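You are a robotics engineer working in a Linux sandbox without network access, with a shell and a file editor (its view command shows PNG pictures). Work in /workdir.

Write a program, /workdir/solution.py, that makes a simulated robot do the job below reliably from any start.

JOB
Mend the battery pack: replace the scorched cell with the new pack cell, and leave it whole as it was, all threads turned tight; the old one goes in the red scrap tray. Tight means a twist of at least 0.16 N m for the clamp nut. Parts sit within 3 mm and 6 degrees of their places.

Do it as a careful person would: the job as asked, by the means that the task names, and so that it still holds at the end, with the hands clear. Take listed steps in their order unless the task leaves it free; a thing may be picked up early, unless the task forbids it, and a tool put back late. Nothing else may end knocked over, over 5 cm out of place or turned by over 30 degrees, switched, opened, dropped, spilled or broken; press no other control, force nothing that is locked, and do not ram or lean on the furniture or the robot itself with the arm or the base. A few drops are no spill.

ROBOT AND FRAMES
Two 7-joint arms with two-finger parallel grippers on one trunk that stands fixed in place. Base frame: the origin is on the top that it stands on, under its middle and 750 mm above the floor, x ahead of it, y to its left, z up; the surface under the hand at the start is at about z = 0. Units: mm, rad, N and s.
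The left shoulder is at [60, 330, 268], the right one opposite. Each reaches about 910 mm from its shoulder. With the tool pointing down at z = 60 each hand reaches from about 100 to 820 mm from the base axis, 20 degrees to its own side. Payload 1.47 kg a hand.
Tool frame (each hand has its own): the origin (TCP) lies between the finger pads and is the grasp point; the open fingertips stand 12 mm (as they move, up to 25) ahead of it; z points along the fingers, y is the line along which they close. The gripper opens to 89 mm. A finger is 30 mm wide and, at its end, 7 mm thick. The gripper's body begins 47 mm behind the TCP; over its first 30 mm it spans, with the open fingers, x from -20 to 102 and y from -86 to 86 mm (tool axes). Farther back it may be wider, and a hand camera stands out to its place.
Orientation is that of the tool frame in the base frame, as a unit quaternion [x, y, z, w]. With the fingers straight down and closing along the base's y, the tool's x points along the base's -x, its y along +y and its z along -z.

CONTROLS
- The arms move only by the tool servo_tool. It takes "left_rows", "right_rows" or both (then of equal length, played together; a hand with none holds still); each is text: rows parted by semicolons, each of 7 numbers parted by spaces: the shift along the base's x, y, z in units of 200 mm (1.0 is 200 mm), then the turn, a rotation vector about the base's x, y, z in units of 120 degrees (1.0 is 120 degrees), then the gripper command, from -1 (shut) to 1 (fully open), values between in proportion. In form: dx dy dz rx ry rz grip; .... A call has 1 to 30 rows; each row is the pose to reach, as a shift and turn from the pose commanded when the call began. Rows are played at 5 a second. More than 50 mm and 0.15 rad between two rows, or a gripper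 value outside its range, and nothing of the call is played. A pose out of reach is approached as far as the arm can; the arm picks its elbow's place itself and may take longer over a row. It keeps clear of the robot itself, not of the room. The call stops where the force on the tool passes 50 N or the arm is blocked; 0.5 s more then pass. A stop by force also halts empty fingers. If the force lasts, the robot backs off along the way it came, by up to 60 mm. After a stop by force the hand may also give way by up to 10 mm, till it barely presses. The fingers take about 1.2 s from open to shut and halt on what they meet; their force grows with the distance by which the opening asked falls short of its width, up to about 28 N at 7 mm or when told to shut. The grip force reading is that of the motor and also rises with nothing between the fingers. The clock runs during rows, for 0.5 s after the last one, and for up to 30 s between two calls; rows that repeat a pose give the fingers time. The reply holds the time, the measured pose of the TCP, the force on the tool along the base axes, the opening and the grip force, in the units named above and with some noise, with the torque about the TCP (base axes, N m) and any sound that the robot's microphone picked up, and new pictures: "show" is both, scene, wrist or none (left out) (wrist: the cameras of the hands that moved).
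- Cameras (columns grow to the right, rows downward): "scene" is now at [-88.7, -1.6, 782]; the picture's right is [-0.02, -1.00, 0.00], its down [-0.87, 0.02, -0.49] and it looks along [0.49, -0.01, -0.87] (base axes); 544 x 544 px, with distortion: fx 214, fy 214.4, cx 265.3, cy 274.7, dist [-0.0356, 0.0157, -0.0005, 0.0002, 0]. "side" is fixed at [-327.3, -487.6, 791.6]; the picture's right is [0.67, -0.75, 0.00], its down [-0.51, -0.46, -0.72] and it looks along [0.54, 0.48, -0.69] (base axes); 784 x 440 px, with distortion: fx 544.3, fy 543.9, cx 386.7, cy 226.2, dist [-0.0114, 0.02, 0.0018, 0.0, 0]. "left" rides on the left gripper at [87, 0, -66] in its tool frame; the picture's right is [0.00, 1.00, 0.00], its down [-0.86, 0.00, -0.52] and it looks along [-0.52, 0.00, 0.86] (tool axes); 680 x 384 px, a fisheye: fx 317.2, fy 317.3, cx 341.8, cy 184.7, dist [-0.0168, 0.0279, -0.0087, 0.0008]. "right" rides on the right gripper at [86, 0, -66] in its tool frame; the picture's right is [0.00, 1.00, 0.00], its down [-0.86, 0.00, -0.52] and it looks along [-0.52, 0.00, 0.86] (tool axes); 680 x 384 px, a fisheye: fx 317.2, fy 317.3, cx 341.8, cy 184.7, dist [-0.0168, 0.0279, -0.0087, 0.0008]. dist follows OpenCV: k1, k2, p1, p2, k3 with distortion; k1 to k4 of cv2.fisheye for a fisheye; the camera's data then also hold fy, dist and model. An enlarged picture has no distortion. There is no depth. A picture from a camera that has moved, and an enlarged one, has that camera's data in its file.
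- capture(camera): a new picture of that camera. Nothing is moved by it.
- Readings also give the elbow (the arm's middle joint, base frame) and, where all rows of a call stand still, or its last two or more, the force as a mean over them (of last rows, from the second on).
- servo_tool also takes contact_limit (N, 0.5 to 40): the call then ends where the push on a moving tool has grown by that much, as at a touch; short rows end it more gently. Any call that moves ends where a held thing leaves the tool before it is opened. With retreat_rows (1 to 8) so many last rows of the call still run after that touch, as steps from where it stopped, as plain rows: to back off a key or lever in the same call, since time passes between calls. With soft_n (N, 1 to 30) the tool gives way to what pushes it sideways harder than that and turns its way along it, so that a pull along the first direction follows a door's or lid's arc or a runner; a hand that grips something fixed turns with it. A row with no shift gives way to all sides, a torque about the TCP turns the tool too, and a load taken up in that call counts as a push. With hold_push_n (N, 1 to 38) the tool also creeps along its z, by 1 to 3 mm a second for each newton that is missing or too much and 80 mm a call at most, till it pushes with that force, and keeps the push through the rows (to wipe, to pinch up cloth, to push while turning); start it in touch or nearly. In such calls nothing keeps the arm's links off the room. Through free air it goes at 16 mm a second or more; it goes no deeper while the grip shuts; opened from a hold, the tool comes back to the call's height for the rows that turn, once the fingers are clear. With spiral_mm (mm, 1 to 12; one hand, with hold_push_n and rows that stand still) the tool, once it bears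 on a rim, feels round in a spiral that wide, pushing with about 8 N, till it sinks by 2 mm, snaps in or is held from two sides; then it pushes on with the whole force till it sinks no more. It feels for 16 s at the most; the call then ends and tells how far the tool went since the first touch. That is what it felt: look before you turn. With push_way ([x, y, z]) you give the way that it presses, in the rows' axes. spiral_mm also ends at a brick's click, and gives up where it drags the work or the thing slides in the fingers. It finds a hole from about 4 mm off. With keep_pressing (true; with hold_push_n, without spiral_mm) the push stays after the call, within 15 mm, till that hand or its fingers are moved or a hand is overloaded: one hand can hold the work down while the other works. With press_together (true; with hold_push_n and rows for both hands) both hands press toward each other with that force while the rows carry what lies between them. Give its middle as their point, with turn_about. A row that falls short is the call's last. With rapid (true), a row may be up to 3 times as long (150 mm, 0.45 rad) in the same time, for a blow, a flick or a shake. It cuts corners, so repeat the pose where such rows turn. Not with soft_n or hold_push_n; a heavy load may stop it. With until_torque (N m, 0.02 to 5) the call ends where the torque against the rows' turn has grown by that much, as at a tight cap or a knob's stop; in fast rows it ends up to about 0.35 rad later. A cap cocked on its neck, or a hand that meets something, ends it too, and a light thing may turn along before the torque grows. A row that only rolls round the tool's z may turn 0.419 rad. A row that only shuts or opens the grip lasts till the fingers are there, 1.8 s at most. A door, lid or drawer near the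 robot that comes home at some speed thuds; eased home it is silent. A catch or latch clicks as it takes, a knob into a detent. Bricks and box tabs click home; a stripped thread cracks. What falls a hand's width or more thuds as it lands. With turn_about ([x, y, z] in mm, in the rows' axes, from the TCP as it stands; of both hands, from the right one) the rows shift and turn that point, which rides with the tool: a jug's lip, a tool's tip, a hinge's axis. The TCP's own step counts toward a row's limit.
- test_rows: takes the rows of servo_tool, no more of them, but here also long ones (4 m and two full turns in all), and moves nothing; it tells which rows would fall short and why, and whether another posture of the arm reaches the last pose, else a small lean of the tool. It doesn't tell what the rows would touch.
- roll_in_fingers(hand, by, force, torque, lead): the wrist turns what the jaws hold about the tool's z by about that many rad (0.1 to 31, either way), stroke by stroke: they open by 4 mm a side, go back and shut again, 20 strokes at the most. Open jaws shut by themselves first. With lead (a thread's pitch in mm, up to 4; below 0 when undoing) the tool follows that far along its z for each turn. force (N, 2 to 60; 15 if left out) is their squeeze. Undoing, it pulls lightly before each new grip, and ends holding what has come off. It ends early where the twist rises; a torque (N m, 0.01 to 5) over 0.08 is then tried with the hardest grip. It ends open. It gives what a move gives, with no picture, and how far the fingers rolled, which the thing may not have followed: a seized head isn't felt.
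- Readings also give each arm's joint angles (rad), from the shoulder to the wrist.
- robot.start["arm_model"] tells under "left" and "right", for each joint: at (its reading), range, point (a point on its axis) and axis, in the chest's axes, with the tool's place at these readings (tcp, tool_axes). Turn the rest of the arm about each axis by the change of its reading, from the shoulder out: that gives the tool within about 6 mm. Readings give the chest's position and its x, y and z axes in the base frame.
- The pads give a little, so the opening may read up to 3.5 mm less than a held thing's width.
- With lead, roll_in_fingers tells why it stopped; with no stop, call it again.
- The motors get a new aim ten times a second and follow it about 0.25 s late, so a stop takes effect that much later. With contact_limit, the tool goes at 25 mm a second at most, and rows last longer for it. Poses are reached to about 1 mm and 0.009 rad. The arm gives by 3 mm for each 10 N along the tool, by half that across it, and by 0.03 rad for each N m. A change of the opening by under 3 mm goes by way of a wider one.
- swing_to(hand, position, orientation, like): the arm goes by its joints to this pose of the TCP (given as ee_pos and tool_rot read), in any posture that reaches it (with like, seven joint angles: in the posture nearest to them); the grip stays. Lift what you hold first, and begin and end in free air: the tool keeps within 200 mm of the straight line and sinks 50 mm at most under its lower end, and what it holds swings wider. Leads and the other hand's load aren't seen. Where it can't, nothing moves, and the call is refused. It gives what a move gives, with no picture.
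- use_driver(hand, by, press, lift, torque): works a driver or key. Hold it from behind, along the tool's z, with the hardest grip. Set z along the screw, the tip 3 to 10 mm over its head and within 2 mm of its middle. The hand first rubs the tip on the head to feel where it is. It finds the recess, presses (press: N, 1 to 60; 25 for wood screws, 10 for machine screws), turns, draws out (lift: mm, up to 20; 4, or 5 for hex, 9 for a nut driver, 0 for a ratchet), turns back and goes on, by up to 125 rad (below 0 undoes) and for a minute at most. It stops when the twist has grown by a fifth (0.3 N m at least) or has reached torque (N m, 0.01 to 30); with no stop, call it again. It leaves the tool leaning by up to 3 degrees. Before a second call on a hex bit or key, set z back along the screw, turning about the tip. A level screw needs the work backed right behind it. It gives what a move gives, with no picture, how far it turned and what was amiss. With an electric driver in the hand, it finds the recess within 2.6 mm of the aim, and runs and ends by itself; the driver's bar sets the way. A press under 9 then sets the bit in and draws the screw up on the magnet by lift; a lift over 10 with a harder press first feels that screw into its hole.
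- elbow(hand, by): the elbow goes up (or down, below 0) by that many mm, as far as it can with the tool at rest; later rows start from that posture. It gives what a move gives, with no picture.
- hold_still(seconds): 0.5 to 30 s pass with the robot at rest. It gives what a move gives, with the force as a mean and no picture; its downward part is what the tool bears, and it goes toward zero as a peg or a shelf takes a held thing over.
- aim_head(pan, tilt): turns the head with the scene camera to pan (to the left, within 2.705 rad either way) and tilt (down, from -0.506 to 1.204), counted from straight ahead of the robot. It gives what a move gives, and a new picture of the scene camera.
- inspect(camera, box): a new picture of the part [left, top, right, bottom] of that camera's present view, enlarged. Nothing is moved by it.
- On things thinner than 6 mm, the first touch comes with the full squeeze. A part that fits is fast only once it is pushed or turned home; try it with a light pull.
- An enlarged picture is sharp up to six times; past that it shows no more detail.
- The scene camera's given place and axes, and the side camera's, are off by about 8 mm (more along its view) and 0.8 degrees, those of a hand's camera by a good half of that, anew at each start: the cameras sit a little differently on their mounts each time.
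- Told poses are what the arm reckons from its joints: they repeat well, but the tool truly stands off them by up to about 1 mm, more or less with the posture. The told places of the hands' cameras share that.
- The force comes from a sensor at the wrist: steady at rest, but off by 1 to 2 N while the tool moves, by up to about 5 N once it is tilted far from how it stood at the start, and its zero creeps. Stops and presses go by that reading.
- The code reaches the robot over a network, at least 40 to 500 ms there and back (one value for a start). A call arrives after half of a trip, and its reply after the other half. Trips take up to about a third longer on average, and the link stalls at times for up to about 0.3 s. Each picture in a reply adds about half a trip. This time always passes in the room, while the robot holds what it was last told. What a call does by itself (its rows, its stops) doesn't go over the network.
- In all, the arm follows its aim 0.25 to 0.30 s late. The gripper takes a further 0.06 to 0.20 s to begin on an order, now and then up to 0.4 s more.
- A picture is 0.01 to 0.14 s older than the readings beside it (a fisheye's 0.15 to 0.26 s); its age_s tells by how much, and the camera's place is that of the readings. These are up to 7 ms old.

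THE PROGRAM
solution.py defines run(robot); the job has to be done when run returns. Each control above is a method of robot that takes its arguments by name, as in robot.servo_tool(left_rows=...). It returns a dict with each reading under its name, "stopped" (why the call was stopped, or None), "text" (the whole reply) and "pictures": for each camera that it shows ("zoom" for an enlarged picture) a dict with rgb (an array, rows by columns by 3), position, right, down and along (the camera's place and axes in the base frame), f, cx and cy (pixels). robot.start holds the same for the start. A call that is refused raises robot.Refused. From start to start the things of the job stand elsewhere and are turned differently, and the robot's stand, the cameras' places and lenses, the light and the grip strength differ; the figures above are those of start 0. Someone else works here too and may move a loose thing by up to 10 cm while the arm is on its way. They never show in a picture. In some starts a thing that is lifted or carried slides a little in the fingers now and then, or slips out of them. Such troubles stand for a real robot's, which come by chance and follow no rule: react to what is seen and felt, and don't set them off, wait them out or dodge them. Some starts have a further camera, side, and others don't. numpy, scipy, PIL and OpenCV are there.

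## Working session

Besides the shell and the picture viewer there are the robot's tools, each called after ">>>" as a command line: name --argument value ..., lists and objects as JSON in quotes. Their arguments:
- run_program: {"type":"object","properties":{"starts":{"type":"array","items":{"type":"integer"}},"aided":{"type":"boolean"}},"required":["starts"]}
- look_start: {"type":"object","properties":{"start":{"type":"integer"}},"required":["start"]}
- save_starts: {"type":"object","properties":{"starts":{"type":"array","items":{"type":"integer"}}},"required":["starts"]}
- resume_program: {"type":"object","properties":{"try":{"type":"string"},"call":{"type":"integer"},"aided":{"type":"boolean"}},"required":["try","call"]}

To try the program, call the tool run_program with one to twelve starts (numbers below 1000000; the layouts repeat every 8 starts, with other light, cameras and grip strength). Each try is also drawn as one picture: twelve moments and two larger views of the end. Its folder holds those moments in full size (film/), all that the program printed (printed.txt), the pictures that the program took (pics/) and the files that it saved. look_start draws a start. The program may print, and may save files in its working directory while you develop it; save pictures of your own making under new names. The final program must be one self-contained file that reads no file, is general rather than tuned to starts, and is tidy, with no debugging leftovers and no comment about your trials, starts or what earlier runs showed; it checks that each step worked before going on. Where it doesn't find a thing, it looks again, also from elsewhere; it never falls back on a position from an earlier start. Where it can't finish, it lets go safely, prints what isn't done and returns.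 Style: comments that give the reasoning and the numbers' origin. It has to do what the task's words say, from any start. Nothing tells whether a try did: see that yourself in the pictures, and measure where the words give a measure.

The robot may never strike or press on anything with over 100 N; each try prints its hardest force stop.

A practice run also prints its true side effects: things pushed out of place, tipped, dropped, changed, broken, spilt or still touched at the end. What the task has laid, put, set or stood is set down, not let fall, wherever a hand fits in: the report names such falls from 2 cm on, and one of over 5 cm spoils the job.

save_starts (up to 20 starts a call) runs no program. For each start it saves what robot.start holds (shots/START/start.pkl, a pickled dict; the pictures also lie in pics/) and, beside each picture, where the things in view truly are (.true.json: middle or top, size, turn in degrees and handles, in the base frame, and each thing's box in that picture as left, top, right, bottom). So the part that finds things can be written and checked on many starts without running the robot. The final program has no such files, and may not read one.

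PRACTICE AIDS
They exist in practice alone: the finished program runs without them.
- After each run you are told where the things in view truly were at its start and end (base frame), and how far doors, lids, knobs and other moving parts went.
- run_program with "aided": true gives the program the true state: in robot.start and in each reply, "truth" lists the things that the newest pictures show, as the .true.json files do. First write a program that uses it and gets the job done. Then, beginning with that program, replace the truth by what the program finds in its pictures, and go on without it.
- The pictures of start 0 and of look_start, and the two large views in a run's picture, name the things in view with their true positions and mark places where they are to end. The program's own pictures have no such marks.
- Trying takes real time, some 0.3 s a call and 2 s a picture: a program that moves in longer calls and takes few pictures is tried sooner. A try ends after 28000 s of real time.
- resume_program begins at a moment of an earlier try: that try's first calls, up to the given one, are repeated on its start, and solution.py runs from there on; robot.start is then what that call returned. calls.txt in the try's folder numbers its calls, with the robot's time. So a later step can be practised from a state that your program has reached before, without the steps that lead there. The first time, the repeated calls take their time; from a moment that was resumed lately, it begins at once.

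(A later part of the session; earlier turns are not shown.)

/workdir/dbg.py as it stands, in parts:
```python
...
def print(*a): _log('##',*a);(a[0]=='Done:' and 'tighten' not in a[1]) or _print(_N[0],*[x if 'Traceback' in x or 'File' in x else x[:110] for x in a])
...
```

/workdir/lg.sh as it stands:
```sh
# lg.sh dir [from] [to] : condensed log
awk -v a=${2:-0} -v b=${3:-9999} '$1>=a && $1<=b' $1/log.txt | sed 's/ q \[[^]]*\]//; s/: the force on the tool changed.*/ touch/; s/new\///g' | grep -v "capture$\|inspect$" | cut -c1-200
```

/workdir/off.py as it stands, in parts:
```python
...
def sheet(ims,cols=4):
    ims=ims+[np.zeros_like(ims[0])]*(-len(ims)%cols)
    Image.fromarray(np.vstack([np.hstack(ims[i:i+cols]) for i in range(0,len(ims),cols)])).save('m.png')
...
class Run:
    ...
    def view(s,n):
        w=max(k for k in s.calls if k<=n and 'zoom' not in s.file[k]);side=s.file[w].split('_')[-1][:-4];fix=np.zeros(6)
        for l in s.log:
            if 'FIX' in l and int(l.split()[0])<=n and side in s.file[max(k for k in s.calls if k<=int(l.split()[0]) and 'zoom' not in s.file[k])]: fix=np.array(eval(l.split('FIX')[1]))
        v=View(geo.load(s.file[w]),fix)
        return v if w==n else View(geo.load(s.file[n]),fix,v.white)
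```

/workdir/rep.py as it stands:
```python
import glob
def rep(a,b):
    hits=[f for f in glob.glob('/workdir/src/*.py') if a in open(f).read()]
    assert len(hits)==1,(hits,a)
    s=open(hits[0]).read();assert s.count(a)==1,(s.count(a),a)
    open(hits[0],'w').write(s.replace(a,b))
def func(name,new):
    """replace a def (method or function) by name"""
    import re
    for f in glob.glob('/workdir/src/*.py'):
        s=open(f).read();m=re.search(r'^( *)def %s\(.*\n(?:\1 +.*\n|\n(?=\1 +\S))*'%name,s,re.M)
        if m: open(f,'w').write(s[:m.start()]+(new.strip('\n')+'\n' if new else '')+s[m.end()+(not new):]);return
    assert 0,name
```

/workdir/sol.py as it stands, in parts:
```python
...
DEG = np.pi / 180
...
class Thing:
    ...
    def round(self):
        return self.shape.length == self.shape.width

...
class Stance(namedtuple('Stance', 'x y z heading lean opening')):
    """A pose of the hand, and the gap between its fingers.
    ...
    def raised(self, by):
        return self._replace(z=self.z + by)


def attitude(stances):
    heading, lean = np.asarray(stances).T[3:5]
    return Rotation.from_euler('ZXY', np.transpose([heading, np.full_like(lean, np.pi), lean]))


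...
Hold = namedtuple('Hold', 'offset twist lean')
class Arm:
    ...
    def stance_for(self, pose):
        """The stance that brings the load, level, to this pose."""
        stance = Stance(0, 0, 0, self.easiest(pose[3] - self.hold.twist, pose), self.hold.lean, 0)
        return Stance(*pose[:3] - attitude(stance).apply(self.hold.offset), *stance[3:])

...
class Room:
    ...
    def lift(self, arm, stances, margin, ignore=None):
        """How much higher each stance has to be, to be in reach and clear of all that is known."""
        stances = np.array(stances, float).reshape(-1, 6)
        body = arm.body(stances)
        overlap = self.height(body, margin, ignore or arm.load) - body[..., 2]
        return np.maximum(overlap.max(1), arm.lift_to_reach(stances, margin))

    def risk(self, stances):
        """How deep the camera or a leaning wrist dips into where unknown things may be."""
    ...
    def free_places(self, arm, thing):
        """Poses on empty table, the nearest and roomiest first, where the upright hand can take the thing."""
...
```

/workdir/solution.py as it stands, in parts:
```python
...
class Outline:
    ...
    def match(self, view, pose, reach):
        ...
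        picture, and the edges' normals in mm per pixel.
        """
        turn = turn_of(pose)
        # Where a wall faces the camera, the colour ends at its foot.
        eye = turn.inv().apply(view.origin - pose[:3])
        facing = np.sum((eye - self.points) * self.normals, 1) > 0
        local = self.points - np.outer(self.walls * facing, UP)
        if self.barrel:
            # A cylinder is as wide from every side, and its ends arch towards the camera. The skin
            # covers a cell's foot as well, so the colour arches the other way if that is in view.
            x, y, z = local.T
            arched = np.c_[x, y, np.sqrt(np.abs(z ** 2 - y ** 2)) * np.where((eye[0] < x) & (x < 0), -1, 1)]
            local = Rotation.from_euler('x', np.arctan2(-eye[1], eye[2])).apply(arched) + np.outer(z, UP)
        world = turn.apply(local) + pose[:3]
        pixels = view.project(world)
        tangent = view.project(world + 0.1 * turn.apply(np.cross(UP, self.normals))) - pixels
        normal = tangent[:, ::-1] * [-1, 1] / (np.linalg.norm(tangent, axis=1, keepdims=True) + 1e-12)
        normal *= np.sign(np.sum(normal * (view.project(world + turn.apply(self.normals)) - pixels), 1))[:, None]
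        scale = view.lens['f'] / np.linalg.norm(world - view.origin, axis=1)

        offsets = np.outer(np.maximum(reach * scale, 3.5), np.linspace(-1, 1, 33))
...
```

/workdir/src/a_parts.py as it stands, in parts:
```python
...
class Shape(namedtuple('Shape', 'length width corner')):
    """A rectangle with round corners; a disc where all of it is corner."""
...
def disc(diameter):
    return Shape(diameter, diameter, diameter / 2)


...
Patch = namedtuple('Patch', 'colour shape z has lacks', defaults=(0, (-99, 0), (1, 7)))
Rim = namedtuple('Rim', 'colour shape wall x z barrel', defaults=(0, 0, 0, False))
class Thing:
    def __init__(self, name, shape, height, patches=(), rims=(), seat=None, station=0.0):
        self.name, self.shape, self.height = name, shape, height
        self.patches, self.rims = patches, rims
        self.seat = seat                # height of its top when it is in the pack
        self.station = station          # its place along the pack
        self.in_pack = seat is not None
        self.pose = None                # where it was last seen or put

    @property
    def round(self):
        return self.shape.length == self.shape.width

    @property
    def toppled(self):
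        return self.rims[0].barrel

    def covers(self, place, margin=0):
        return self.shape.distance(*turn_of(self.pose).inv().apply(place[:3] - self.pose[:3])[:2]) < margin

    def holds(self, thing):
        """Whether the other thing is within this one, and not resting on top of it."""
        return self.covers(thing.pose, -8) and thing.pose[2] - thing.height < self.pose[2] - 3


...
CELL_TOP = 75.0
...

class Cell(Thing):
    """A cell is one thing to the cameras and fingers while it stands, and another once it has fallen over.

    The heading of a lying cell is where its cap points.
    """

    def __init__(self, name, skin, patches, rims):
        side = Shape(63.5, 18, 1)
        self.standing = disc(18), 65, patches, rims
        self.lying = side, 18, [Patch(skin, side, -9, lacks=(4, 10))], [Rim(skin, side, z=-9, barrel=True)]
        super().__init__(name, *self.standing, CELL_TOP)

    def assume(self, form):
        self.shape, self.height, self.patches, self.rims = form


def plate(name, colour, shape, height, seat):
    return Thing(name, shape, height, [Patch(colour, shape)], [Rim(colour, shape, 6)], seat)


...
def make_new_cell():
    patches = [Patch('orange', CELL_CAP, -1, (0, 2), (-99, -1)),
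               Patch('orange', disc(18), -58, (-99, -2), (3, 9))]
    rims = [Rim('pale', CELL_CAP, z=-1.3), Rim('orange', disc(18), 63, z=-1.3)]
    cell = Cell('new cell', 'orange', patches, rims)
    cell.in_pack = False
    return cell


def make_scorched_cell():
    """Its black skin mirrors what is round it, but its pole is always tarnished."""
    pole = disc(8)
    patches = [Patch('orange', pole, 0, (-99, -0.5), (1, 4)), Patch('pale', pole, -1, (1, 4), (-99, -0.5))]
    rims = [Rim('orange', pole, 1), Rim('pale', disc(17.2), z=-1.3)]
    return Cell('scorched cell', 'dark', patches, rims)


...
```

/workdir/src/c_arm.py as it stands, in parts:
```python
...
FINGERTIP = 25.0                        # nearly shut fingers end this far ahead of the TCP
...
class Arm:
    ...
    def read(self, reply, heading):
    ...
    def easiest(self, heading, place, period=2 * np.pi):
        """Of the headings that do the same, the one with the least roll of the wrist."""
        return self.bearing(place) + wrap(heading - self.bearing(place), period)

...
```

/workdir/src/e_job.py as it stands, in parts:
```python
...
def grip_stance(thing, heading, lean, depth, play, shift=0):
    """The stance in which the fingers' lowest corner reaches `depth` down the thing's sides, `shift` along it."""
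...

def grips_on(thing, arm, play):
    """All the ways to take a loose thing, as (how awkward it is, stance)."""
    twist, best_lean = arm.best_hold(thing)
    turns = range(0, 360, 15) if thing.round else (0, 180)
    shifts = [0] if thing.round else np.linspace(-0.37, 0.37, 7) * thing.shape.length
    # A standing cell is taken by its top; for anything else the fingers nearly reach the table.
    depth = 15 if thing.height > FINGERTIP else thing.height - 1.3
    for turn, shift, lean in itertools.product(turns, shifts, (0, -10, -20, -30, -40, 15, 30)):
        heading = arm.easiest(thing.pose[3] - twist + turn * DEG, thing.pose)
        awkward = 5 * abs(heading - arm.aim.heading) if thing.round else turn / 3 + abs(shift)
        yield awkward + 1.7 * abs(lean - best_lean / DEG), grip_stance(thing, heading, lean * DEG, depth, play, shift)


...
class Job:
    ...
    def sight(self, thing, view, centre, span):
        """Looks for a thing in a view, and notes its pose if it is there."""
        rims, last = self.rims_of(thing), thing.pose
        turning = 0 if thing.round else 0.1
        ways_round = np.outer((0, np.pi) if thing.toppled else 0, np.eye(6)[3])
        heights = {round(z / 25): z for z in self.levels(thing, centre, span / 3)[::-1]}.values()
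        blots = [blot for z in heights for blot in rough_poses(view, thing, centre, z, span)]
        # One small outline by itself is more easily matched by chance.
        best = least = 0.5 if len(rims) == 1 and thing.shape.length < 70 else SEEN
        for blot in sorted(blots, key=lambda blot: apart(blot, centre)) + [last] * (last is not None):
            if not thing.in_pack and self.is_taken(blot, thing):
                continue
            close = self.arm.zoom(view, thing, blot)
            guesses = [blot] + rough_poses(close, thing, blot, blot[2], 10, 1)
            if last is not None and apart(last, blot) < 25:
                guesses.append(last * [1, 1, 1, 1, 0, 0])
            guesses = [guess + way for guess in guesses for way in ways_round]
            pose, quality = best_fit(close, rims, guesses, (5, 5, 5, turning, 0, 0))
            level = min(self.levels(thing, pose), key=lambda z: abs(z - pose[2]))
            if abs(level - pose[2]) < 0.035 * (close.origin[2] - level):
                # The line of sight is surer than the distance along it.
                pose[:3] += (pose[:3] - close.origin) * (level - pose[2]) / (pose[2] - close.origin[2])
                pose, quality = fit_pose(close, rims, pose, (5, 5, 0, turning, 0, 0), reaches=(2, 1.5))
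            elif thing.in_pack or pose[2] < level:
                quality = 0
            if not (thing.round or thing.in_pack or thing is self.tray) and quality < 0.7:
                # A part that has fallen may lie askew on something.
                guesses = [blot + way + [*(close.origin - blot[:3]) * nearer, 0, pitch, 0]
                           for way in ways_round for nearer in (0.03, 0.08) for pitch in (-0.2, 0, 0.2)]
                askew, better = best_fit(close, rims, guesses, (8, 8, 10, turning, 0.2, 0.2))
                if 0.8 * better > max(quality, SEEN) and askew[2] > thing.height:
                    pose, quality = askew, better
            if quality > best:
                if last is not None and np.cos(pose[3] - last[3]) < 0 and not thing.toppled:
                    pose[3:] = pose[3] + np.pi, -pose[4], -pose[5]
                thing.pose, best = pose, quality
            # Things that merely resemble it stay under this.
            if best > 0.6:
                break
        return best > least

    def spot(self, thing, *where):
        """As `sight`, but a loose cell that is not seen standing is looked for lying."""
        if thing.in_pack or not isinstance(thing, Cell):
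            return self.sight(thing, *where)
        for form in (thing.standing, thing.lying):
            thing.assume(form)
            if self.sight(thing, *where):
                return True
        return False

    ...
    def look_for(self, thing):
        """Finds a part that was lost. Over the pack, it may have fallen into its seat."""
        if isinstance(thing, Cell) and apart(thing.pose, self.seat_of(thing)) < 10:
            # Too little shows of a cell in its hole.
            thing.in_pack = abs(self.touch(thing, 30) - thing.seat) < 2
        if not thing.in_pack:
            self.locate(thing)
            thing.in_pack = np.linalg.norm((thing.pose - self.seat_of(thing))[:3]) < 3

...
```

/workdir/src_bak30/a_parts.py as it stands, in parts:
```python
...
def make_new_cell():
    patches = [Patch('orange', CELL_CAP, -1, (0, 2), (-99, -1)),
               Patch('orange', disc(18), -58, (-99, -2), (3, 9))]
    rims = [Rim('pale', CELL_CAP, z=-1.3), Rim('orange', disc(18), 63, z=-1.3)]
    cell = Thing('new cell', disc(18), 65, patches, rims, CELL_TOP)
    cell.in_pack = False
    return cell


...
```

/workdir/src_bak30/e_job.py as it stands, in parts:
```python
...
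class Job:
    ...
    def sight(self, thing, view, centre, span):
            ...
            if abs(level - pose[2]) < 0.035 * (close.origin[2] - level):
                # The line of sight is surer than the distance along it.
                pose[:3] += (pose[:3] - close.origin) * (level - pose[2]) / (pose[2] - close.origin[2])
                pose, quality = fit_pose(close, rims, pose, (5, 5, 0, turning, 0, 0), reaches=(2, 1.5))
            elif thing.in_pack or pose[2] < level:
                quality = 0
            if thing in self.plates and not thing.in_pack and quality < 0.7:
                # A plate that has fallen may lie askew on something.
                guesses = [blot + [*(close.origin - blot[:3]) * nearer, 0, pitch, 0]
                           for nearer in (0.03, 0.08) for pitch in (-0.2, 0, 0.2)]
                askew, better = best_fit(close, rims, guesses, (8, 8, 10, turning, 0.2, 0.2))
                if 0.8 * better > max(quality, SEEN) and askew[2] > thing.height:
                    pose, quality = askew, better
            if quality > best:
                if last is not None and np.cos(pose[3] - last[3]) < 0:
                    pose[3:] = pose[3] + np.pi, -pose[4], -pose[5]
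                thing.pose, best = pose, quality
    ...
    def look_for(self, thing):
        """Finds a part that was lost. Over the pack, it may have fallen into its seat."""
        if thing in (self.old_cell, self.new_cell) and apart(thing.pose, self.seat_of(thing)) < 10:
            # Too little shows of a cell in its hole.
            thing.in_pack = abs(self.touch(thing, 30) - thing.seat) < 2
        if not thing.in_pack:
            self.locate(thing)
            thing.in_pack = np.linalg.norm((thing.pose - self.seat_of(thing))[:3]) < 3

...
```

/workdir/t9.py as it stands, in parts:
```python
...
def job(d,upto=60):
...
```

>>> run_program --starts '[56,57,58,59]' --aided true

```text
start 56: the program ran to its end; ended at 163 s after 117 calls; force stops 0; side effects: none; picture: runs/038_start56/film.png
truly, at the start (base frame, mm): battery pack base middle [125.0, 43.0, 59.0], turned -83.0 degrees; pack cell middle [121.0, 81.0, 42.0], turned -83.0 degrees; pack cell middle [124.0, 56.0, 42.0], turned -83.0 degrees; pack cell middle [221.0, 313.0, 37.0], turned -66.0 degrees; pack cell middle [130.0, 4.0, 42.0], turned -83.0 degrees; cell spacer middle [125.0, 43.0, 60.0], turned -83.0 degrees; copper bus bar middle [125.0, 43.0, 78.0], turned -83.0 degrees; pressure pad middle [125.0, 43.0, 85.0], turned -83.0 degrees; protection board middle [125.0, 43.0, 94.0], turned -83.0 degrees; pack lid middle [125.0, 43.0, 102.0], turned -83.0 degrees; clamp nut middle [118.0, 106.0, 114.0], turned -83.0 degrees; clamp nut middle [133.0, -21.0, 114.0], turned -83.0 degrees; scorched cell middle [127.0, 30.0, 42.0], turned -83.0 degrees; red scrap tray top [200.0, -357.0, 4.0], turned -75.0 degrees; dust blower middle [328.0, 335.0, 56.0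], turned -85.0 degrees; leaflet middle [319.0, 2.0, 133.0], turned -90.0 degrees
truly, at the end (base frame, mm): battery pack base middle [125.0, 43.0, 59.0], turned -83.0 degrees; pack cell middle [121.0, 81.0, 42.0], turned -83.0 degrees; pack cell middle [124.0, 56.0, 42.0], turned -83.0 degrees; pack cell middle [288.0, 389.0, 33.0], turned -107.0 degrees; pack cell middle [130.0, 4.0, 42.0], turned -83.0 degrees; cell spacer middle [125.0, 43.0, 60.0], turned -83.0 degrees; copper bus bar middle [125.0, 43.0, 78.0], turned -83.0 degrees; pressure pad middle [125.0, 43.0, 85.0], turned -83.0 degrees; protection board middle [125.0, 43.0, 94.0], turned -83.0 degrees; pack lid middle [125.0, 43.0, 102.0], turned -83.0 degrees; clamp nut middle [118.0, 106.0, 114.0], turned -83.0 degrees; clamp nut middle [133.0, -21.0, 114.0], turned -83.0 degrees; scorched cell middle [127.0, 30.0, 42.0], turned -83.0 degrees; red scrap tray top [200.0, -357.0, 4.0], turned -75.0 degrees; dust blower middle [328.0, 335.0, 56.0], turned -85.0 degrees; spares tray middle [221.0, 313.0, 6.0], turned -66.0 degrees
68 fetched 0
89 fetched 1
111 fetched 2

start 57: the program ran to its end; ended at 168 s after 171 calls; force stops 0; side effects: none; picture: runs/038_start57/film.png
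truly, at the start (base frame, mm): battery pack base middle [131.0, 45.0, 59.0], turned -83.0 degrees; pack cell middle [126.0, 83.0, 42.0], turned -83.0 degrees; pack cell middle [129.0, 58.0, 42.0], turned -83.0 degrees; pack cell middle [170.0, 326.0, 37.0], turned -86.0 degrees; pack cell middle [136.0, 6.0, 42.0], turned -83.0 degrees; cell spacer middle [131.0, 45.0, 60.0], turned -83.0 degrees; copper bus bar middle [131.0, 45.0, 78.0], turned -83.0 degrees; pressure pad middle [131.0, 45.0, 85.0], turned -83.0 degrees; protection board middle [131.0, 45.0, 94.0], turned -83.0 degrees; pack lid middle [131.0, 45.0, 102.0], turned -83.0 degrees; clamp nut middle [123.0, 108.0, 114.0], turned -83.0 degrees; clamp nut middle [139.0, -19.0, 114.0], turned -83.0 degrees; scorched cell middle [132.0, 32.0, 42.0], turned -83.0 degrees; red scrap tray top [189.0, -347.0, 4.0], turned -124.0 degrees; leaflet middle [318.0, 15.0, 133.0], turned -90.0 degrees; dust blower middle [328.0, 335.0, 56.0], turned -85.0 degrees
truly, at the end (base frame, mm): battery pack base middle [131.0, 45.0, 59.0], turned -83.0 degrees; pack cell middle [126.0, 83.0, 42.0], turned -83.0 degrees; pack cell middle [129.0, 58.0, 42.0], turned -83.0 degrees; pack cell middle [174.0, 412.0, 9.0], turned -88.0 degrees; pack cell middle [136.0, 6.0, 42.0], turned -83.0 degrees; cell spacer middle [131.0, 45.0, 60.0], turned -83.0 degrees; copper bus bar middle [131.0, 45.0, 78.0], turned -83.0 degrees; pressure pad middle [131.0, 45.0, 85.0], turned -83.0 degrees; protection board middle [131.0, 45.0, 94.0], turned -83.0 degrees; pack lid middle [131.0, 45.0, 102.0], turned -83.0 degrees; clamp nut middle [123.0, 108.0, 114.0], turned -83.0 degrees; clamp nut middle [139.0, -19.0, 114.0], turned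 -83.0 degrees; scorched cell middle [132.0, 32.0, 42.0], turned -83.0 degrees; red scrap tray top [189.0, -347.0, 4.0], turned -124.0 degrees; spares tray middle [170.0, 326.0, 6.0], turned -86.0 degrees; washing basket middle [198.0, 540.0, 30.0], turned -90.0 degrees
79 fetched 0
102 Trying again: the new cell has been moved
123 Trying again: the fingers met something on their way down
138 Trying again: the fingers met something on their way down
156 Trying again: the fingers met something on their way down
171 Trying again: the new cell has been moved
171 it did not work in 5 attempts

start 58: the program ran to its end; ended at 177 s after 99 calls; force stops 0; side effects: pack cell2 is still touched; picture: runs/038_start58/film.png
truly, at the start (base frame, mm): battery pack base middle [139.0, 31.0, 59.0], turned -95.0 degrees; pack cell middle [142.0, 70.0, 42.0], turned -95.0 degrees; pack cell middle [140.0, 44.0, 42.0], turned -95.0 degrees; pack cell middle [200.0, 304.0, 37.0], turned -57.0 degrees; pack cell middle [135.0, -8.0, 42.0], turned -95.0 degrees; cell spacer middle [139.0, 31.0, 60.0], turned -95.0 degrees; copper bus bar middle [139.0, 31.0, 78.0], turned -95.0 degrees; pressure pad middle [139.0, 31.0, 85.0], turned -95.0 degrees; protection board middle [139.0, 31.0, 94.0], turned -95.0 degrees; pack lid middle [139.0, 31.0, 102.0], turned -95.0 degrees; clamp nut middle [145.0, 95.0, 114.0], turned -95.0 degrees; clamp nut middle [133.0, -33.0, 114.0], turned -95.0 degrees; scorched cell middle [137.0, 18.0, 42.0], turned -95.0 degrees; red scrap tray top [210.0, -330.0, 4.0], turned -106.0 degrees; leaflet middle [318.0, 15.0, 133.0], turned -90.0 degrees; dust blower middle [328.0, 335.0, 56.0], turned -85.0 degrees
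truly, at the end (base frame, mm): battery pack base middle [139.0, 31.0, 59.0], turned -95.0 degrees; pack cell middle [142.0, 70.0, 42.0], turned -95.0 degrees; pack cell middle [140.0, 44.0, 42.0], turned -95.0 degrees; pack cell middle [243.0, 321.0, 53.0], turned -111.0 degrees; pack cell middle [135.0, -8.0, 42.0], turned -95.0 degrees; cell spacer middle [139.0, 31.0, 60.0], turned -95.0 degrees; copper bus bar middle [139.0, 31.0, 78.0], turned -95.0 degrees; pressure pad middle [139.0, 31.0, 85.0], turned -95.0 degrees; protection board middle [139.0, 31.0, 94.0], turned -95.0 degrees; pack lid middle [139.0, 31.0, 102.0], turned -95.0 degrees; clamp nut middle [145.0, 95.0, 114.0], turned -95.0 degrees; clamp nut middle [133.0, -33.0, 114.0], turned -95.0 degrees; scorched cell middle [137.0, 18.0, 42.0], turned -95.0 degrees; red scrap tray top [210.0, -330.0, 4.0], turned -106.0 degrees; dust blower middle [328.0, 335.0, 56.0], turned -85.0 degrees; spares tray middle [200.0, 304.0, 6.0], turned -57.0 degrees
68 fetched 0
99 there is no free place for the new cell

start 59: the program ran to its end; ended at 285 s after 264 calls; force stops 0; side effects: none; picture: runs/038_start59/film.png
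truly, at the start (base frame, mm): battery pack base middle [108.0, -10.0, 59.0], turned -89.0 degrees; pack cell middle [107.0, 29.0, 42.0], turned -89.0 degrees; pack cell middle [108.0, 3.0, 42.0], turned -89.0 degrees; pack cell middle [201.0, 337.0, 37.0], turned -112.0 degrees; pack cell middle [109.0, -49.0, 42.0], turned -89.0 degrees; cell spacer middle [108.0, -10.0, 60.0], turned -89.0 degrees; copper bus bar middle [108.0, -10.0, 78.0], turned -89.0 degrees; pressure pad middle [108.0, -10.0, 85.0], turned -89.0 degrees; protection board middle [108.0, -10.0, 94.0], turned -89.0 degrees; pack lid middle [108.0, -10.0, 102.0], turned -89.0 degrees; clamp nut middle [106.0, 54.0, 114.0], turned -89.0 degrees; clamp nut middle [110.0, -74.0, 114.0], turned -89.0 degrees; scorched cell middle [108.0, -23.0, 42.0], turned -89.0 degrees; red scrap tray top [204.0, -347.0, 4.0], turned -64.0 degrees; cloth tray middle [543.0, -255.0, 11.0], turned -90.0 degrees; leaflet middle [301.0, -9.0, 133.0], turned -89.0 degrees
truly, at the end (base frame, mm): battery pack base middle [108.0, -10.0, 59.0], turned -89.0 degrees; pack cell middle [107.0, 29.0, 42.0], turned -89.0 degrees; pack cell middle [108.0, 3.0, 42.0], turned -89.0 degrees; pack cell middle [160.0, 368.0, 17.0], turned -135.0 degrees; pack cell middle [109.0, -49.0, 42.0], turned -89.0 degrees; cell spacer middle [108.0, -10.0, 60.0], turned -89.0 degrees; copper bus bar middle [108.0, -10.0, 78.0], turned -89.0 degrees; pressure pad middle [108.0, -10.0, 85.0], turned -89.0 degrees; protection board middle [108.0, -10.0, 94.0], turned -89.0 degrees; pack lid middle [108.0, -10.0, 102.0], turned -89.0 degrees; clamp nut middle [106.0, 54.0, 114.0], turned -89.0 degrees; clamp nut middle [110.0, -74.0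, 114.0], turned -89.0 degrees; scorched cell middle [108.0, -23.0, 42.0], turned -89.0 degrees; red scrap tray top [204.0, -347.0, 4.0], turned -64.0 degrees; dust blower middle [328.0, 335.0, 56.0], turned -85.0 degrees; spares tray middle [201.0, 337.0, 6.0], turned -112.0 degrees
68 fetched 0
125 Trying again: no hand gets at the new cell
165 Trying again: no hand gets at the new cell
198 Trying again: no hand gets at the new cell
231 Trying again: no hand gets at the new cell
264 Trying again: no hand gets at the new cell
264 it did not work in 5 attempts
```

```bash
cd /workdir; for s in 57 58 59; do bash lg.sh runs/038_start$s 69 126| sed 's/_run\/fetch\///; s/ tq .* w / w /' | grep "SIGHT\|##\|feel\|grasp\|test_rows" | cut -c1-190 | head -22; echo; done; cat > t16.py <<'E'
from off import *
ims=[]
for s,ns in ((57,(93,116)),(58,(80,90)),(59,(90,140))):
    r=Run(f'runs/038_start{s}')
    for n in ns: ims.append(np.array(Image.open(r.file[max(k for k in r.calls if k<=n and 'zoom' not in r.file[k])]).convert('RGB')))
sheet(ims,2)
E
python3 t16.py
```

```text
69 t76 fetch/pick_up/plan_grip/leads_to/reaches test_rows every row is in reach
72 t81 SIGHT new cell [171.2 325.9 69. 0. 0. ] 0.67 0.67 0.69 0.69 ERR [ 1.2 -0.1 0. ] 0.0 tilt 0
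75 t86 fetch/pick_up/take/reach_down/feel l [177.6 326.1 83.3] f [-0.3 0.5 -0.1] w 31.9 g 0.1  
76 t88 fetch/pick_up/take/grasp/set_opening l [177.6 326.1 83.3] f [-0.3 0.6 0. ] w 18.3 g 28.1  
79 t93 ## fetched 0
79 t93 ## INJECT [177.8 325.9 118.2 -0. -44.9]
88 t100 SIGHT new cell False 0.15 0.19 0.19 0.06 0.10 False
89 t100 SIGHT new cell [174.7 412. 18. 1.3 0. ] 0.72 0.62 0.72 0.62 0.78 ERR [ 0.7 -0. -4. ] 89.3 tilt 90
94 t103 SIGHT new cell False 0.08 0.12 0.10 0.10 0.10 False
95 t103 SIGHT new cell [174.5 412.4 18. 2. 0. ] 0.64 0.66 0.56 0.53 0.58 ERR [ 0.5 0.4 -4. ] -90.0 tilt 90
96 t103 fetch/pick_up/plan_grip/leads_to/reaches test_rows every row is in reach
102 t107 SIGHT new cell False 0.42 0.72 0.66 0.56 0.61 False
102 t107 ## Trying again: the new cell has been moved
109 t114 SIGHT new cell False 0.10 0.12 0.06 0.10 0.10 False
113 t114 SIGHT new cell [174.4 412.2 18. 1.7 0. ] 0.61 0.70 0.52 0.66 0.53 ERR [ 0.4 0.2 -4. ] 89.7 tilt 90
114 t114 fetch/pick_up/plan_grip/leads_to/reaches test_rows every row is in reach
120 t119 SIGHT new cell [173.9 412.1 18. 182.6 0. ] 0.34 0.67 0.58 0.67 0.59 ERR [-0.1 0.1 -4. ] -89.4 tilt 90
123 t126 fetch/pick_up/take/reach_down/feel l [190.7 413. 32.5] f [-0.1 0.2 0.7] w 32.5 g 0.0 stopped in row 9 (left hand) touch
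123 t126 ## Trying again: the fingers met something on their way down

77 t135 SIGHT new cell False 0.06 0.12 0.08 0.00 0.00 False
78 t135 SIGHT new cell [246.7 321.2 27.1 37.7 18.5] 0.73 0.98 0.86 0.77 0.77 ERR [ 2.7 1.2 -10.9] -29.3 tilt 108
84 t145 SIGHT new cell False 0.08 0.19 0.17 0.19 0.08 False
85 t145 SIGHT new cell [246.2 320.7 25.8 37.6 17.5] 0.64 0.95 0.64 0.64 0.33 ERR [ 2.2 0.7 -12.2] -29.4 tilt 108
86 t145 fetch/pick_up/plan_grip/leads_to/reaches test_rows every row is in reach
90 t158 SIGHT new cell [245.3 322.6 25.9 217.1 -10.6] 0.39 0.61 0.56 0.61 0.41 ERR [ 1.3 2.6 -12.1] -29.9 tilt 108
94 t168 fetch/pick_up/take/reach_down/feel l [251.1 326.2 38. ] f [-0.6 -0.9 1.3] w 31.9 g 0.1  
95 t170 fetch/pick_up/take/grasp/set_opening l [251.1 326.2 38.1] f [-0.6 -1. 1.3] w 17.9 g 27.7  
99 t176 ## there is no free place for the new cell

77 t134 SIGHT new cell False 0.08 0.19 0.12 0.19 0.06 False
78 t134 SIGHT new cell [161.6 371.3 30.3 137.2 18.2] 0.61 0.91 0.66 0.67 0.41 ERR [ 1.6 3.3 -4.7] -87.8 tilt 105
84 t143 SIGHT new cell False 0.08 0.19 0.12 0.06 0.10 False
85 t143 SIGHT new cell [157.9 370.8 25.1 136.2 16. ] 0.61 0.89 0.70 0.69 0.59 ERR [-2.1 2.8 -9.9] -88.8 tilt 105
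91 t150 SIGHT new cell False 0.10 0.21 0.19 0.19 0.04 False
92 t150 SIGHT new cell [159. 370.4 34.3 136.3 20.5] 0.55 0.91 0.67 0.67 0.44 ERR [-1. 2.4 -0.7] -88.7 tilt 105
99 t158 SIGHT new cell False 0.17 0.23 0.08 0.23 0.10 False
100 t158 SIGHT new cell [157.3 371. 23.8 136.4 15.3] 0.44 0.91 0.55 0.61 0.44 ERR [ -2.7 3. -11.2] -88.6 tilt 105
106 t166 SIGHT new cell False 0.06 0.19 0.17 0.17 0.10 False
107 t166 SIGHT new cell [158.1 371.4 24.4 136.2 16.1] 0.61 0.95 0.66 0.66 0.59 ERR [ -1.9 3.4 -10.6] -88.8 tilt 105
108 t166 fetch/pick_up/plan_grip/leads_to/reaches test_rows left hand would fall short: row 4, 5 (row 4: the arm would meet the robot's body; short by 41.0 mm and 0.0 rad
109 t166 fetch/pick_up/plan_grip/leads_to/reaches test_rows left hand would fall short: row 4, 5 (row 4: the arm would meet the robot's body; short by 33.0 mm and 0.0 rad
110 t166 fetch/pick_up/plan_grip/leads_to/reaches test_rows left hand would fall short: row 4, 5 (row 4: the arm would meet the robot's body; short by 41.0 mm and 0.0 rad
111 t166 fetch/pick_up/plan_grip/leads_to/reaches test_rows left hand would fall short: row 4, 5 (row 4: the arm would meet the robot's body; short by 33.0 mm and 0.0 rad
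112 t166 fetch/pick_up/plan_grip/leads_to/reaches test_rows right hand would fall short: row 4, 5 (row 4: the arm would meet the other arm; short by 231.0 mm and 0.0 rad;
113 t166 fetch/pick_up/plan_grip/leads_to/reaches test_rows right hand would fall short: row 4, 5 (row 4: the arm would meet the other arm; short by 240.0 mm and 0.0 rad;
114 t166 fetch/pick_up/plan_grip/leads_to/reaches test_rows right hand would fall short: row 4, 5 (row 4: the arm would meet the other arm; short by 239.0 mm and 0.0 rad;
115 t166 fetch/pick_up/plan_grip/leads_to/reaches test_rows right hand would fall short: row 4, 5 (row 4: the arm would meet the other arm; short by 225.0 mm and 0.0 rad;
116 t166 fetch/pick_up/plan_grip/leads_to/reaches test_rows right hand would fall short: row 4, 5 (row 4: the arm would meet the other arm; short by 232.0 mm and 0.0 rad;
117 t166 fetch/pick_up/plan_grip/leads_to/reaches test_rows right hand would fall short: row 4, 5 (row 4: the arm would meet the other arm; short by 231.0 mm and 0.0 rad;
118 t166 fetch/pick_up/plan_grip/leads_to/reaches test_rows right hand would fall short: row 4, 5 (row 4: the arm would meet the other arm; short by 240.0 mm and 0.0 rad;
119 t166 fetch/pick_up/plan_grip/leads_to/reaches test_rows right hand would fall short: row 4, 5 (row 4: the arm would meet the other arm; short by 225.0 mm and 0.0 rad;
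```

View /workdir/m.png

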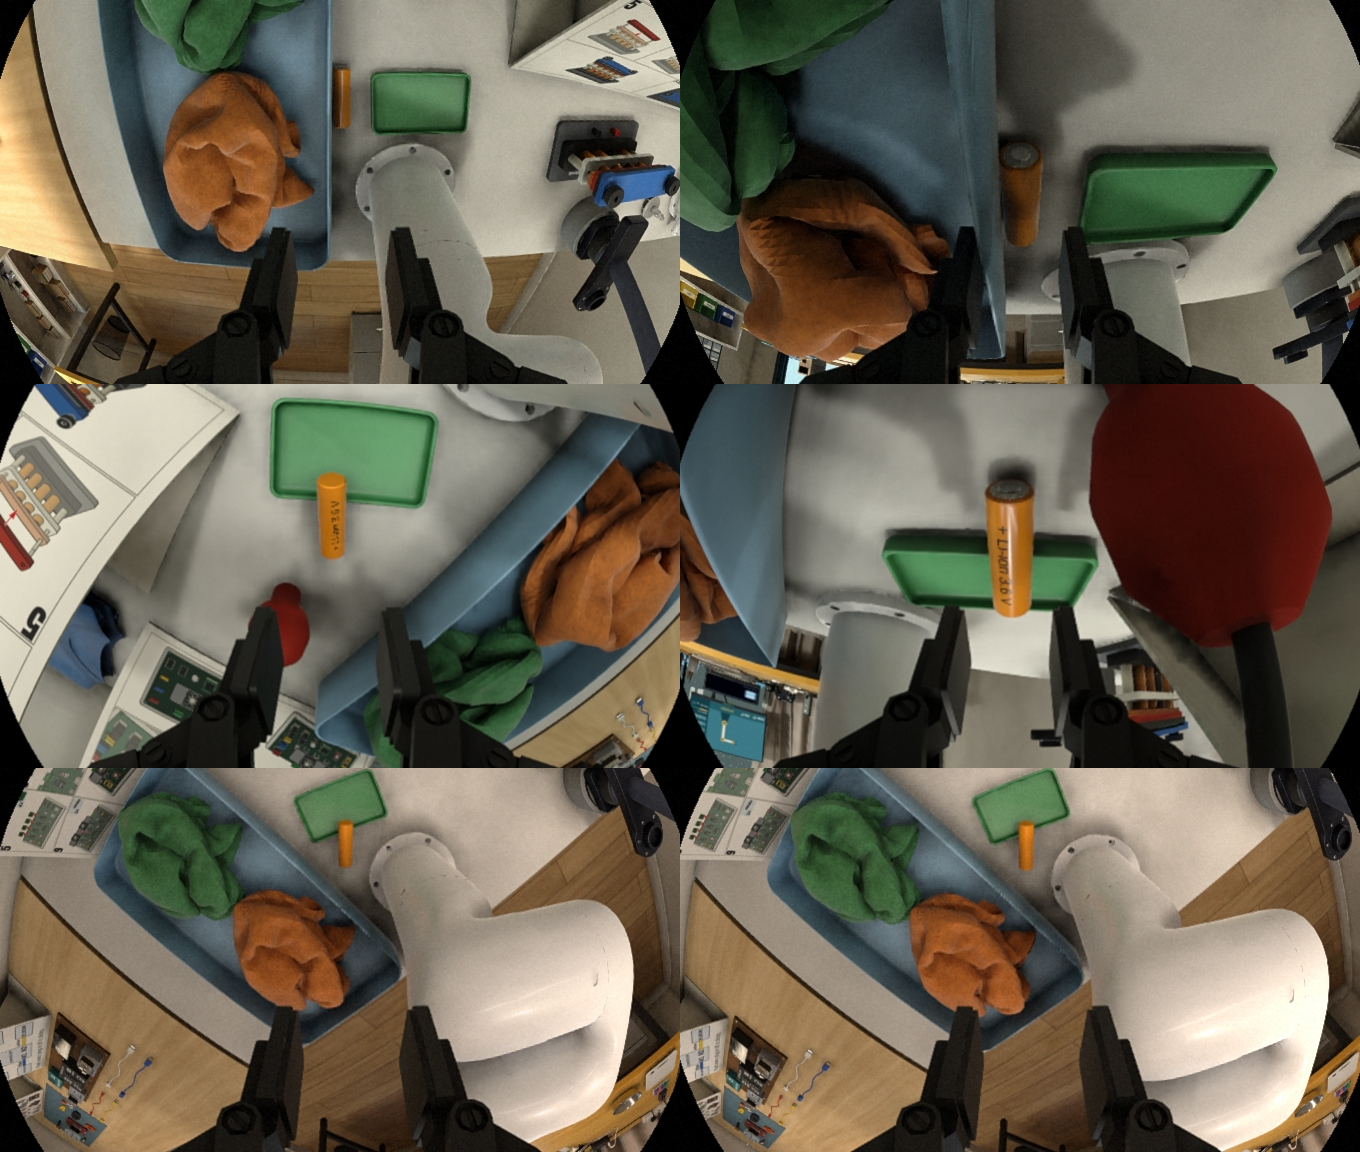

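```bash
cd /workdir; cat > t18.py <<'E'
from t9 import *
r,j=job('runs/038_start58',60);a=j.arms[0];c=a.load=j.new_cell
P=list(j.room.free_places(a,c));print(len(P),sorted({(int(p[0]),int(p[1])) for p in P}))
for lean in (50,60,70):
    a.hold=Hold(attitude(Stance(0,0,0,0,(lean-90)*DEG,0)).inv().apply([25,0,-21.]),0,lean*DEG);out=[]
    for xy in sorted({(int(p[0]),int(p[1])) for p in P}):
        for h in range(0,360,15):
            s=a.stance_for(np.array([*xy,65,h*DEG,0,0])).raised(8);l=j.room.lift(a,s,6)[0];k=j.room.risk([s])[0]
            if l<=0: out.append((round(k,1),xy,h))
    print(lean,len(out),sorted(out)[:12])
E
python3 t18.py; sed -n '/^9[4-9] /p' runs/038_start58/log.txt | cut -c1-250
```

```text
400 [(276, 402), (288, 282), (288, 390), (288, 402), (300, 282), (300, 390), (300, 402), (312, 282), (312, 390), (312, 402), (324, 282), (324, 390), (324, 402), (336, 282), (336, 390), (336, 402), (348, 282), (348, 390), (348, 402), (360, 282), (360, 294), (360, 390), (360, 402), (372, 282), (372, 294), (372, 306), (372, 318), (372, 330), (372, 342), (372, 354), (372, 366), (372, 378), (372, 390), (372, 402), (384, 282), (384, 294), (384, 306), (384, 318), (384, 330), (384, 342), (384, 354), (384, 366), (384, 378), (384, 390), (384, 402), (396, 282), (396, 294), (396, 306), (396, 318), (396, 330), (396, 342), (396, 354), (396, 366), (396, 378), (396, 390), (396, 402), (408, 282), (408, 294), (408, 306), (408, 318), (408, 330), (408, 342), (408, 354), (408, 366), (408, 378), (408, 390), (408, 402), (420, 282), (420, 294), (420, 306), (420, 318), (420, 330), (420, 342), (420, 354), (420, 366), (420, 378), (420, 390), (420, 402), (432, 282), (432, 294), (432, 306), (432, 318), (432, 330), (432, 342), (432, 354), (432, 366), (432, 378), (432, 390), (432, 402), (444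, 402), (456, 402), (468, 402), (480, 402), (492, 402), (504, 234), (504, 402), (516, 234), (516, 402), (528, 246), (528, 258), (528, 402), (528, 414), (528, 426), (528, 438), (528, 450), (528, 462)]
50 1006 [(np.float64(0.0), (372, 318), 195), (np.float64(0.0), (384, 294), 210), (np.float64(0.0), (384, 354), 150), (np.float64(0.0), (504, 234), 300), (np.float64(0.0), (528, 246), 315), (np.float64(0.0), (528, 258), 315), (np.float64(0.0), (528, 450), 30), (np.float64(0.4), (384, 282), 195), (np.float64(0.4), (384, 306), 210), (np.float64(0.4), (384, 318), 165), (np.float64(0.4), (384, 318), 195), (np.float64(0.4), (384, 342), 165)]
60 937 [(np.float64(0.0), (492, 402), 255), (np.float64(2.6), (504, 402), 255), (np.float64(4.5), (528, 450), 45), (np.float64(5.8), (528, 462), 45), (np.float64(7.1), (456, 402), 240), (np.float64(7.1), (528, 246), 315), (np.float64(9.1), (504, 234), 270), (np.float64(9.1), (516, 234), 315), (np.float64(9.7), (384, 378), 210), (np.float64(9.8), (444, 402), 240), (np.float64(10.3), (528, 258), 315), (np.float64(10.3), (528, 438), 30)]
70 881 [(np.float64(4.0), (492, 402), 255), (np.float64(4.9), (504, 402), 255), (np.float64(9.3), (528, 462), 45), (np.float64(12.5), (444, 402), 240), (np.float64(17.4), (528, 426), 270), (np.float64(17.9), (432, 378), 240), (np.float64(17.9), (528, 462), 270), (np.float64(18.7), (528, 438), 30), (np.float64(19.6), (528, 246), 330), (np.float64(20.5), (300, 402), 135), (np.float64(21.9), (528, 438), 270), (np.float64(22.3), (312, 402), 135)]
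94 t168 fetch/pick_up/take/reach_down/feel l [251.1 326.2 38. ] f [-0.6 -0.9 1.3] tq -0.03 w 31.9 g 0.1 q [ 0.4 -0.1 -0.6 2.8 0.2 0.9 0.3]  
95 t170 fetch/pick_up/take/grasp/set_opening l [251.1 326.2 38.1] f [-0.6 -1. 1.3] tq -0.01 w 17.9 g 27.7 q [ 0.4 -0.1 -0.6 2.8 0.2 0.9 0.3]  
96 t172 fetch/pick_up/take/lift_load/lift_out l [250.8 326.5 39.7] f [-0.6 -0.9 0.7] tq -0.03 w 17.9 g 27.8 q [ 0.4 -0.2 -0.6 2.8 0.2 0.9 0.3]  
97 t174 fetch/pick_up/take/lift_load/lift_out l [250.5 326.3 42.6] f [-0.6 -0.8 0.7] tq -0.05 w 17.9 g 27.8 q [ 0.4 -0.2 -0.6 2.8 0.2 0.9 0.3]  
98 t176 fetch/pick_up/take/lift_load/lift_out l [250.3 326.3 72.6] f [-0.6 -0.9 0.6] tq -0.05 w 17.9 g 27.6 q [ 0.4 -0.3 -0.6 2.8 0.1 1.1 0.4]  
99 t176 fetch/turn_upright/look capture
99 t176 ## there is no free place for the new cell
```

```bash
cd /workdir; cp -r src src_bak38; cat > e.py <<'E'
from rep import *
import re
def old(f,name):
    s=open('src_bak30/'+f).read();return re.search(r'^( *)def %s\(.*\n(?:\1 +.*\n|\n(?=\1 +\S))*'%name,s,re.M)[0]
func('turn_upright','');func('best_hold','')
func('fetch',old('e_job.py','fetch'));func('risk',old('d_room.py','risk'));func('free_places',old('d_room.py','free_places'));func('body',old('c_arm.py','body'))
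func('grips_on','''
def grips_on(thing, arm, play):
    """All the ways to take a loose thing, as (how awkward it is, stance)."""
    turns = range(0, 360, 15) if thing.round else (0, 180)
    shifts = [0] if thing.round else np.linspace(-0.37, 0.37, 7) * thing.shape.length
    # A standing cell is taken by its top; for anything else the fingers nearly reach the table.
    depth = 15 if thing.height > FINGERTIP else thing.height - 1.3
    for turn, shift, lean in itertools.product(turns, shifts, (0, -10, -20, -30, -40, 15, 30)):
        heading = arm.easiest(thing.pose[3] - arm.plain_twist + turn * DEG, thing.pose)
        awkward = 1.7 * abs(lean) + abs(shift) + (5 * abs(heading - arm.aim.heading) if thing.round else turn / 3)
        yield awkward, grip_stance(thing, heading, lean * DEG, depth, play, shift)
''')
s=open('src/a_parts.py').read()
s=s[:s.index('class Cell(')]+s[s.index('def plate(name'):]
open('src/a_parts.py','w').write(s)
rep("""    @property
    def toppled(self):
        return self.rims[0].barrel

""","")
rep("""        self.name, self.shape, self.height = name, shape, height
        self.patches, self.rims = patches, rims
""","""        self.name = name
        self.forms = [(shape, height, patches, rims)]       # one for each way in which it may rest
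        self.assume(self.forms[0])
""")
rep("""    @property
    def round""","""    def assume(self, form):
        self.shape, self.height, self.patches, self.rims = form

    @property
    def round""")
rep("Cell('new cell', 'orange', patches, rims)","Thing('new cell', disc(18), 65, patches, rims, CELL_TOP)")
rep("""    return Cell('scorched cell', 'dark', patches, rims)
""","""    cell = Thing('scorched cell', disc(18), 65, patches, rims, CELL_TOP)
    side = Shape(63.5, 18, 1)
    cell.forms.append((side, 18, [Patch('dark', side, -9, lacks=(4, 10))], [Rim('dark', side, z=-9, barrel=True)]))
    return cell
""")
rep("""            # A cylinder is as wide from every side, and its ends arch towards the camera. The skin
            # covers a cell's foot as well, so the colour arches the other way if that is in view.
            x, y, z = local.T
            arched = np.c_[x, y, np.sqrt(np.abs(z ** 2 - y ** 2)) * np.where((eye[0] < x) & (x < 0), -1, 1)]
""","""            # A cylinder is as wide from every side, and its ends arch towards the camera.
            x, y, z = local.T
            arched = np.c_[x, y, np.sqrt(np.abs(z ** 2 - y ** 2))]
""")
rep("""            guesses = [guess + way for guess in guesses for way in ways_round]
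""","")
rep("""        ways_round = np.outer((0, np.pi) if thing.toppled else 0, np.eye(6)[3])
""","")
rep("blot + way + [","blot + [");rep("for way in ways_round for nearer","for nearer");rep(" and not thing.toppled:",":")
func('spot','''
    def spot(self, thing, *where):
        """As `sight`, for a thing that may have fallen over."""
        for form in thing.forms:
            thing.assume(form)
            if self.sight(thing, *where):
                return True
        return False
''')
func('is_taken',old('e_job.py','is_taken'))
rep("if isinstance(thing, Cell) and","if thing in (self.old_cell, self.new_cell) and")
E
python3 e.py; cat > plans.py <<'E'
PLANS={0:[('scorched cell',0,2.5)],1:[('scorched cell',0,1.3)],2:[('scorched cell',0,2.0)],3:[('scorched cell',0,1.6)]}
E
bash dev.sh; cat inj.py plans.py >> solution.py; grep -n "toppled\|Cell\b" src/*
```

```text
(no output)
```

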